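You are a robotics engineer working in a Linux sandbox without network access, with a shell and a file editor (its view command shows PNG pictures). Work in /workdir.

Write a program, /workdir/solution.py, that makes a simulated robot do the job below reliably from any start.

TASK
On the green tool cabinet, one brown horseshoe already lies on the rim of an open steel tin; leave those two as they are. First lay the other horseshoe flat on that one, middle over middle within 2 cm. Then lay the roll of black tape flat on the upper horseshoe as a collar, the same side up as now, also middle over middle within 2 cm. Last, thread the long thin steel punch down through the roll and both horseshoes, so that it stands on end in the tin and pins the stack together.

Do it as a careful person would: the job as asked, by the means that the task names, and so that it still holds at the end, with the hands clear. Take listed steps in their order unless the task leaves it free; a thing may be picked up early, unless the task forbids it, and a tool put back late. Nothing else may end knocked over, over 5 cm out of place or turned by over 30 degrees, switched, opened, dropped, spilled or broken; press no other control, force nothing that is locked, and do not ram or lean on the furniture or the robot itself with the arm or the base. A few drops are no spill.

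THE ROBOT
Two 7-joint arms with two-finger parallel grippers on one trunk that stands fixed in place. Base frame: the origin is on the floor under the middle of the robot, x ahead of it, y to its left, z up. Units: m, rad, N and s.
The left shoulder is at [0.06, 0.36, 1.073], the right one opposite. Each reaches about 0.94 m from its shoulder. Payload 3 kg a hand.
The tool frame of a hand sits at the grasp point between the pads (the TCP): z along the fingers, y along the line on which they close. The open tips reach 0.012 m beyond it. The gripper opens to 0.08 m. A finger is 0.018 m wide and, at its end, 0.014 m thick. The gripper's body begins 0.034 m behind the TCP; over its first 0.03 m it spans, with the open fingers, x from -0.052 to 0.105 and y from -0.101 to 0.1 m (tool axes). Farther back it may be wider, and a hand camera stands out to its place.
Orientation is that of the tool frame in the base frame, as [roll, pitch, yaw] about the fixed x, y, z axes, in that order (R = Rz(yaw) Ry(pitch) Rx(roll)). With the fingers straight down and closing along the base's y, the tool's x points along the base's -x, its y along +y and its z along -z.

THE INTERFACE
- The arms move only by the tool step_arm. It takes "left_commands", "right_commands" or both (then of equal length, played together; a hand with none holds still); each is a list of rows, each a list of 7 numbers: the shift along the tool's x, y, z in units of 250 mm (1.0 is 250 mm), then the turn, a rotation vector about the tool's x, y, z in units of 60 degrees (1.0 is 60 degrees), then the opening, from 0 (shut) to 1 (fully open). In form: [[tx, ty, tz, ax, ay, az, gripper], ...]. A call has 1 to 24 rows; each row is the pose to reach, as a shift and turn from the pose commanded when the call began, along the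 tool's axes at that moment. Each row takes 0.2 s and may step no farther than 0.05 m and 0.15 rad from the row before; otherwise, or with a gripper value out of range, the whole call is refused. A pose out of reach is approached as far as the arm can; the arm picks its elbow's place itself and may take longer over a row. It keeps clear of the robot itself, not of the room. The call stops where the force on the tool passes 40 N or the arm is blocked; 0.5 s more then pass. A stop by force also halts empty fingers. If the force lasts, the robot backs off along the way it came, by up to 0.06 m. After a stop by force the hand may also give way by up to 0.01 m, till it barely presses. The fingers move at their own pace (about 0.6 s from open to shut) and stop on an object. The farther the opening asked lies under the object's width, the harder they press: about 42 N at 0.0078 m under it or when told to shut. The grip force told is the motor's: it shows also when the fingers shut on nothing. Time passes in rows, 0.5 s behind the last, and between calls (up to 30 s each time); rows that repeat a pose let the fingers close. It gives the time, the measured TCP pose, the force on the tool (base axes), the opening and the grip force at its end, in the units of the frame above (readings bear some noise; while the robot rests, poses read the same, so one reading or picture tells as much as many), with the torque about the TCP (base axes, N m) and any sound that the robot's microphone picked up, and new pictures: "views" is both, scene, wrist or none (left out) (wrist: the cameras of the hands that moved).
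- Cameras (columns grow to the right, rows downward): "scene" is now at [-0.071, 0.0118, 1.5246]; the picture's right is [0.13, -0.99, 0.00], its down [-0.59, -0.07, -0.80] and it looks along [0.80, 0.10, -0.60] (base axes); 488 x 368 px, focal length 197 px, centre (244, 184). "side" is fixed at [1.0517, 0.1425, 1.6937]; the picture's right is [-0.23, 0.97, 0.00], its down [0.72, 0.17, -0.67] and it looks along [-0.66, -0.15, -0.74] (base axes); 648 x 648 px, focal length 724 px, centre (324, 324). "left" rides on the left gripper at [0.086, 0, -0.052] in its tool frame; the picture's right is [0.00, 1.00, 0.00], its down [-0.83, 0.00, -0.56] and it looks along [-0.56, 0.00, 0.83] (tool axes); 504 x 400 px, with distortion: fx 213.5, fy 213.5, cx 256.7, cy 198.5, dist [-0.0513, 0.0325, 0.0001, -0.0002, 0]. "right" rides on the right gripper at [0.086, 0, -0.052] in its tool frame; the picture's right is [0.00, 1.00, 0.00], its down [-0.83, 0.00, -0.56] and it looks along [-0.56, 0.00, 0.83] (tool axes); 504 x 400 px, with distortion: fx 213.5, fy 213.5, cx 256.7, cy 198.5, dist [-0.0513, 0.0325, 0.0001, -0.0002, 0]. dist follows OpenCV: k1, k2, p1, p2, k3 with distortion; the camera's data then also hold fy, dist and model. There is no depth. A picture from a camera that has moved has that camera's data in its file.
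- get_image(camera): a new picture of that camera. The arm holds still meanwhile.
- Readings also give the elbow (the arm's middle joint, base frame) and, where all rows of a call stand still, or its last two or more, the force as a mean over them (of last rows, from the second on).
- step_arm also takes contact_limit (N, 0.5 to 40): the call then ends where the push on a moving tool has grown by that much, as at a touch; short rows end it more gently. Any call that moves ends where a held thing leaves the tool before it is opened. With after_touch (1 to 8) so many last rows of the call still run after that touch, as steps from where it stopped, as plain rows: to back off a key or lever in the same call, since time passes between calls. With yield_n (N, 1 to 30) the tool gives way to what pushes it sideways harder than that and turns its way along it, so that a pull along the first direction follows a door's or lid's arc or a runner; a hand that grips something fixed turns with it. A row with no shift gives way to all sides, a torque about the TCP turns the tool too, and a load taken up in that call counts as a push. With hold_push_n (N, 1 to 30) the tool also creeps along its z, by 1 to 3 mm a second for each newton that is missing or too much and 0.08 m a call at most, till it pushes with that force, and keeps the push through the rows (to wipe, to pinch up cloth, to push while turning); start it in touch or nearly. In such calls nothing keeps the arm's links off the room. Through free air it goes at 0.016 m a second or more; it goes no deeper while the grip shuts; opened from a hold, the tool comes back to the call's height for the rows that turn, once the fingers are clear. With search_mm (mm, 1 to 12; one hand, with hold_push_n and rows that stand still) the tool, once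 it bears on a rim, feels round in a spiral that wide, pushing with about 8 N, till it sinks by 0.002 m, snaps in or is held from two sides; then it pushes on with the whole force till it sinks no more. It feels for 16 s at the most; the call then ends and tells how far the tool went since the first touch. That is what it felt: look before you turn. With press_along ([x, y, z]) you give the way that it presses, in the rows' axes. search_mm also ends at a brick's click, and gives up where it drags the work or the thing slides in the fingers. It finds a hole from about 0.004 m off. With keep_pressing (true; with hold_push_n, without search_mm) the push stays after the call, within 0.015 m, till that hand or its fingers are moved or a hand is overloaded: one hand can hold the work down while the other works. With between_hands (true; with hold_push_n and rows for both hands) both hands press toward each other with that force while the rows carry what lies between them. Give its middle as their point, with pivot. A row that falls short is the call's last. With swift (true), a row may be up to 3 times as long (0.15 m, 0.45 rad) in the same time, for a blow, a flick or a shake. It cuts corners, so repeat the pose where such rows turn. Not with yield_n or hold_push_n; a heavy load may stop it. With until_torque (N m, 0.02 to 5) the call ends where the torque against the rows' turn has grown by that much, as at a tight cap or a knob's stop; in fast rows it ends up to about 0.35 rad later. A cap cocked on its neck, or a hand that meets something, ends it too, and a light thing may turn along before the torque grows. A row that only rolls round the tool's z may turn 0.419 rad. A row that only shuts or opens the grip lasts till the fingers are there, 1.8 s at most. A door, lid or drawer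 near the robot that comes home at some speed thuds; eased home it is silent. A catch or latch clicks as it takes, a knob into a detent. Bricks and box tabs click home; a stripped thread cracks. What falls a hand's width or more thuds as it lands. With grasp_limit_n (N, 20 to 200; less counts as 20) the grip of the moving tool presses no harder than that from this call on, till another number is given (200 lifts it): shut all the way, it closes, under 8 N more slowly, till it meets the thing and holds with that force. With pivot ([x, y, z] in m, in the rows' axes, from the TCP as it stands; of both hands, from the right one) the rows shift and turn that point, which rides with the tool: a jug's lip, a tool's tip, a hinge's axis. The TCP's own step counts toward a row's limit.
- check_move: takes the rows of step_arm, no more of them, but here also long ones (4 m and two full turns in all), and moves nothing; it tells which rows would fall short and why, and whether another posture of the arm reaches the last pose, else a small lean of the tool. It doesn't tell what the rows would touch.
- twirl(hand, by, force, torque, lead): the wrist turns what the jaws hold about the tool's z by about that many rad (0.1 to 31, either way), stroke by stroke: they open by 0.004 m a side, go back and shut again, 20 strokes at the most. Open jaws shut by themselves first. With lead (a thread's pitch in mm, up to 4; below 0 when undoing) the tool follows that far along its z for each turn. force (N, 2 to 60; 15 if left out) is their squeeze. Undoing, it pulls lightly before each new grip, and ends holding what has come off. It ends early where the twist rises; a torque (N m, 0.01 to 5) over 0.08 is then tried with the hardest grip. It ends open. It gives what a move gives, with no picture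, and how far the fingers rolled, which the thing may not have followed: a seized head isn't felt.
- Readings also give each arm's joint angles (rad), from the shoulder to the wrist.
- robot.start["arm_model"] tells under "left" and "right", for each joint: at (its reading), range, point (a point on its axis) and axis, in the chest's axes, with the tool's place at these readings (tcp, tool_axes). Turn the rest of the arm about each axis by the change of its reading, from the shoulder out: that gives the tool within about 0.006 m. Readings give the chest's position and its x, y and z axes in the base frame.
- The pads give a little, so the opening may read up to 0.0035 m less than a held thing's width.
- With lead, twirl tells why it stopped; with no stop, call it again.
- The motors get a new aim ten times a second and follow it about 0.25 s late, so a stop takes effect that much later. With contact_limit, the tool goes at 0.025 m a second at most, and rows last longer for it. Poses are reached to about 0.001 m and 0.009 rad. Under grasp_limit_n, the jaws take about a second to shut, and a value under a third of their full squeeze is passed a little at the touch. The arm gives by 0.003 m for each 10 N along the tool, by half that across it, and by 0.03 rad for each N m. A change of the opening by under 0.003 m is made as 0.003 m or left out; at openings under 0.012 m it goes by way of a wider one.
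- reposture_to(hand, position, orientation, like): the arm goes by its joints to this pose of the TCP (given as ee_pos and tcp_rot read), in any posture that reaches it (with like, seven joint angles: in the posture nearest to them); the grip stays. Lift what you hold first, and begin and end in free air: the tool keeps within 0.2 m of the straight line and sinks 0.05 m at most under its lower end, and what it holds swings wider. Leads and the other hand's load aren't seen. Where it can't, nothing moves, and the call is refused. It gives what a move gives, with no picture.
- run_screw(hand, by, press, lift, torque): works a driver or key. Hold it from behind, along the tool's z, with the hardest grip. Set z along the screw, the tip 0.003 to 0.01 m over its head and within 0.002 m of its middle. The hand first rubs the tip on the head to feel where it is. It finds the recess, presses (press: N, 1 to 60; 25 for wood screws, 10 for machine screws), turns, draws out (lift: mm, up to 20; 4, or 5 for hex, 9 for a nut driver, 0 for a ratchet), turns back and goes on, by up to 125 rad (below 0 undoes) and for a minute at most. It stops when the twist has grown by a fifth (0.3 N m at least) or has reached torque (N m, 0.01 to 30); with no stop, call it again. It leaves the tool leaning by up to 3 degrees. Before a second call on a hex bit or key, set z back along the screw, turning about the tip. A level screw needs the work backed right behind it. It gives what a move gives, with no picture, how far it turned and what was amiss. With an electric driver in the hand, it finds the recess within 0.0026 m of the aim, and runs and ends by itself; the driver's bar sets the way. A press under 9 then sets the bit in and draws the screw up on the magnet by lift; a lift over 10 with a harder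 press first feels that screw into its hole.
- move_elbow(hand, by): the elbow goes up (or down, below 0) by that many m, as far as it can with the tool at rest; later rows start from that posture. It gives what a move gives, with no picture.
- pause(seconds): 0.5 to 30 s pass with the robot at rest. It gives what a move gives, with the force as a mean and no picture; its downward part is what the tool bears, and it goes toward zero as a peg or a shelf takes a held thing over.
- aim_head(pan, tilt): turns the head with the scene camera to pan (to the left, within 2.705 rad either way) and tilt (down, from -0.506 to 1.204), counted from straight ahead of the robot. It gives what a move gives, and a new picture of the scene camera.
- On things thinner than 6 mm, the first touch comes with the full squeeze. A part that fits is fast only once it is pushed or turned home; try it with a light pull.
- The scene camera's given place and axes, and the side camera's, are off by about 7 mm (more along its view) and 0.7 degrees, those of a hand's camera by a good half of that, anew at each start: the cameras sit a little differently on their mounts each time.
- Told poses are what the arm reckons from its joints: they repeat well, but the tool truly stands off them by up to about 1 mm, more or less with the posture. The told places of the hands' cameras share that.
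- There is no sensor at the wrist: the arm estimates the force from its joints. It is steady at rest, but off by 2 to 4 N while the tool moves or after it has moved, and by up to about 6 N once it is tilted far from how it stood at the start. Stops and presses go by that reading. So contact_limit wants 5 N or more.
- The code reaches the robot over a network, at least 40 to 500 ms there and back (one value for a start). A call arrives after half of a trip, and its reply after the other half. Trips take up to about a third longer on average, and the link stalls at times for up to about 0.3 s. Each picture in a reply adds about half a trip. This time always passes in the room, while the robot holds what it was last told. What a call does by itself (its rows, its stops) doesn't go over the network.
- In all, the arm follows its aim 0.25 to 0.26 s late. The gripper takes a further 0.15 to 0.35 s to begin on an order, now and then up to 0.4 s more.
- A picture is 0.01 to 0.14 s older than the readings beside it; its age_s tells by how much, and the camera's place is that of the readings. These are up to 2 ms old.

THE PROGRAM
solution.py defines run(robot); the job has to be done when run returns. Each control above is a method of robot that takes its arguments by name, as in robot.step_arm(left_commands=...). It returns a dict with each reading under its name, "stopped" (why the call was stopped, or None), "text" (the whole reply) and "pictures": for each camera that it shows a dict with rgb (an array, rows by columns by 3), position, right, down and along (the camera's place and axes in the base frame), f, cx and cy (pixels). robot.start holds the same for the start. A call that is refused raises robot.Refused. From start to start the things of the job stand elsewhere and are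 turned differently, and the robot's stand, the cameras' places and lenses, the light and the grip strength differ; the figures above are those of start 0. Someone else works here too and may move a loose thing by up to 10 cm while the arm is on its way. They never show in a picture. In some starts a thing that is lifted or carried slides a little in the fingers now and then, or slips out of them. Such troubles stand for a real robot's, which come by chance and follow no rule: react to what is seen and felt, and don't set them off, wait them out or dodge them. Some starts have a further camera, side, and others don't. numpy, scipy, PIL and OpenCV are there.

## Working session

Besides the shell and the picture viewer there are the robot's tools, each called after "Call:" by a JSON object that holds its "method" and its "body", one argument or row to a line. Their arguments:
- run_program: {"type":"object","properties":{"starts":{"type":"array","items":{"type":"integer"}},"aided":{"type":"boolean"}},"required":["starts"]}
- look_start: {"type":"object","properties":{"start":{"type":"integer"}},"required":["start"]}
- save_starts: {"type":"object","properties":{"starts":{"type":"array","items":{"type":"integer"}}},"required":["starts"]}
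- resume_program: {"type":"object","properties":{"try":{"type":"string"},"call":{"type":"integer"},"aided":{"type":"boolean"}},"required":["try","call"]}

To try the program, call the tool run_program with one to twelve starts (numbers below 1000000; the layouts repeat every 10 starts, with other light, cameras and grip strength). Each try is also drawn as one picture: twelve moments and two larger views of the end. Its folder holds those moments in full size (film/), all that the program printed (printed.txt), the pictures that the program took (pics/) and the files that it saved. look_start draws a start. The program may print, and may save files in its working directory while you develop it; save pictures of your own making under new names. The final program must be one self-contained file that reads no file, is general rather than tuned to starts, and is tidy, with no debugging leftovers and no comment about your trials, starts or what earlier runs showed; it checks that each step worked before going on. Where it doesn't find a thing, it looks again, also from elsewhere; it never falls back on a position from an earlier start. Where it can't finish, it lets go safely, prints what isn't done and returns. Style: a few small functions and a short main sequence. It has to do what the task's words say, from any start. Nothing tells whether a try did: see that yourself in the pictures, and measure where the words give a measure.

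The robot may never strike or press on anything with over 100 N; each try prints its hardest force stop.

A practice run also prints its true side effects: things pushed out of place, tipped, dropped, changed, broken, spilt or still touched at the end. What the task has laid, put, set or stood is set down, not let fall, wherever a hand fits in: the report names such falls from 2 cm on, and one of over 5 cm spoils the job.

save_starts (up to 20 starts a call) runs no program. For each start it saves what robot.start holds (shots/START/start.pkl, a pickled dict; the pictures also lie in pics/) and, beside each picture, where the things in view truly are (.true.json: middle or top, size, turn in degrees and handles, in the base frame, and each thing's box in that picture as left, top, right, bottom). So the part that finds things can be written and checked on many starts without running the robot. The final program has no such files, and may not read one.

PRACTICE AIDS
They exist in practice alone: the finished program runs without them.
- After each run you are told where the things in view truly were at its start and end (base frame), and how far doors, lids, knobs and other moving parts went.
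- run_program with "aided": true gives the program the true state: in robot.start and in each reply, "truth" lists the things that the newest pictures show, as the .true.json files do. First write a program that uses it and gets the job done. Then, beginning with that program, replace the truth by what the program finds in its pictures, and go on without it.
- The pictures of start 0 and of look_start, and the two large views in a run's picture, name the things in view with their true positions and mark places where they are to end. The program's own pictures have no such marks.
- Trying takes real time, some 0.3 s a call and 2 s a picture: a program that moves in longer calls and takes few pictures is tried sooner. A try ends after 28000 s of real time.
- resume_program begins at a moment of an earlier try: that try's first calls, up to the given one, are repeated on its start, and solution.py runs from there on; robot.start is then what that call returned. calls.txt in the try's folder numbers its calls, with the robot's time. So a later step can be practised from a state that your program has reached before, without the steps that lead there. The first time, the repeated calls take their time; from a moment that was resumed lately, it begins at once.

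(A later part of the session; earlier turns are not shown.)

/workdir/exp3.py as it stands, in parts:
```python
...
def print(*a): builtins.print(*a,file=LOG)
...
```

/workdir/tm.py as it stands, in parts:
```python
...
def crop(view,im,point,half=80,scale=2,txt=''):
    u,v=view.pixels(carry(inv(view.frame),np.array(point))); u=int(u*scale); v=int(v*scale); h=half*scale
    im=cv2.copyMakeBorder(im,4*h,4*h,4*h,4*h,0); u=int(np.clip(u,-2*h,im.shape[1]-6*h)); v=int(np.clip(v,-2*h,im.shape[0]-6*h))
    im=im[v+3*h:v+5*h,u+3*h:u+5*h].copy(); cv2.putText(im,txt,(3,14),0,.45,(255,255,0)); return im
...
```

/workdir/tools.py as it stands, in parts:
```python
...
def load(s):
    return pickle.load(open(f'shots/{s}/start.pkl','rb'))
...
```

```bash
cd /workdir; cat > t34.py <<'E'
import glob,json,sys,numpy as np,cv2
from PIL import Image
C={0:(.689,-.011),1:(.742,.022),2:(.626,-.042),3:(.741,.013),4:(.679,.044),5:(.745,-.004),6:(.693,.15),7:(.738,.098),8:(.683,.025),9:(.66,.08)}
ims=[]
for r in sorted(glob.glob('runs/018_*')+glob.glob('runs/019_*')):
    n=int(r.split('start')[1]); best=None
    for f in sorted(glob.glob(r+'/pics/*.png'))[-2:]:
        j=json.load(open(f[:-4]+'.json')); d=np.r_[C[n%10],1.06]-j['position']; z=d@j['along']
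        if best is None or z<best[0]: best=(z,f,j['cx']+j['f']*(d@j['right'])/z,j['cy']+j['f']*(d@j['down'])/z)
    z,f,u,v=best; h=int(213*.13/z); im=Image.open(f).crop((int(u-h),int(v-h),int(u+h),int(v+h))).resize((200,200),Image.BICUBIC).rotate(180)
    im=np.array(im.convert('RGB')); cv2.putText(im,str(n),(3,14),0,.5,(255,255,0)); ims.append(im)
while len(ims)%6: ims.append(ims[0]*0)
Image.fromarray(np.vstack([np.hstack(ims[i:i+6]) for i in range(0,len(ims),6)])).save('pics/ends.png')
E
python t34.py
```

```text
(no output)
```

View /workdir/pics/ends.png

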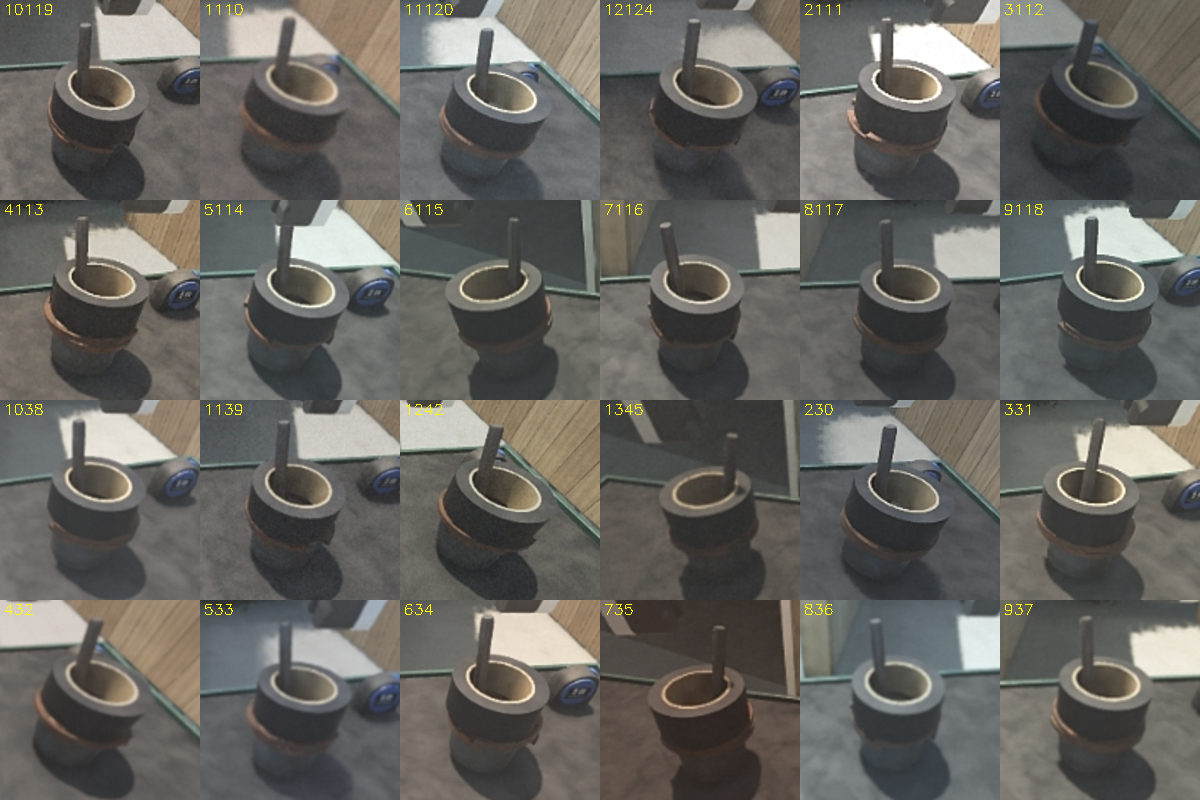

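```bash
cd /workdir && cmp solution.py main_v6.py && echo identical && python3 -c "import ast;ast.parse(open('solution.py').read());print('parses')" && wc -l solution.py && (grep -nE "open\(|pickle|imwrite|np\.load|np\.save|truth" solution.py || echo "no file access or truth use")
```

```text
identical
parses
1019 solution.py
no file access or truth use
```

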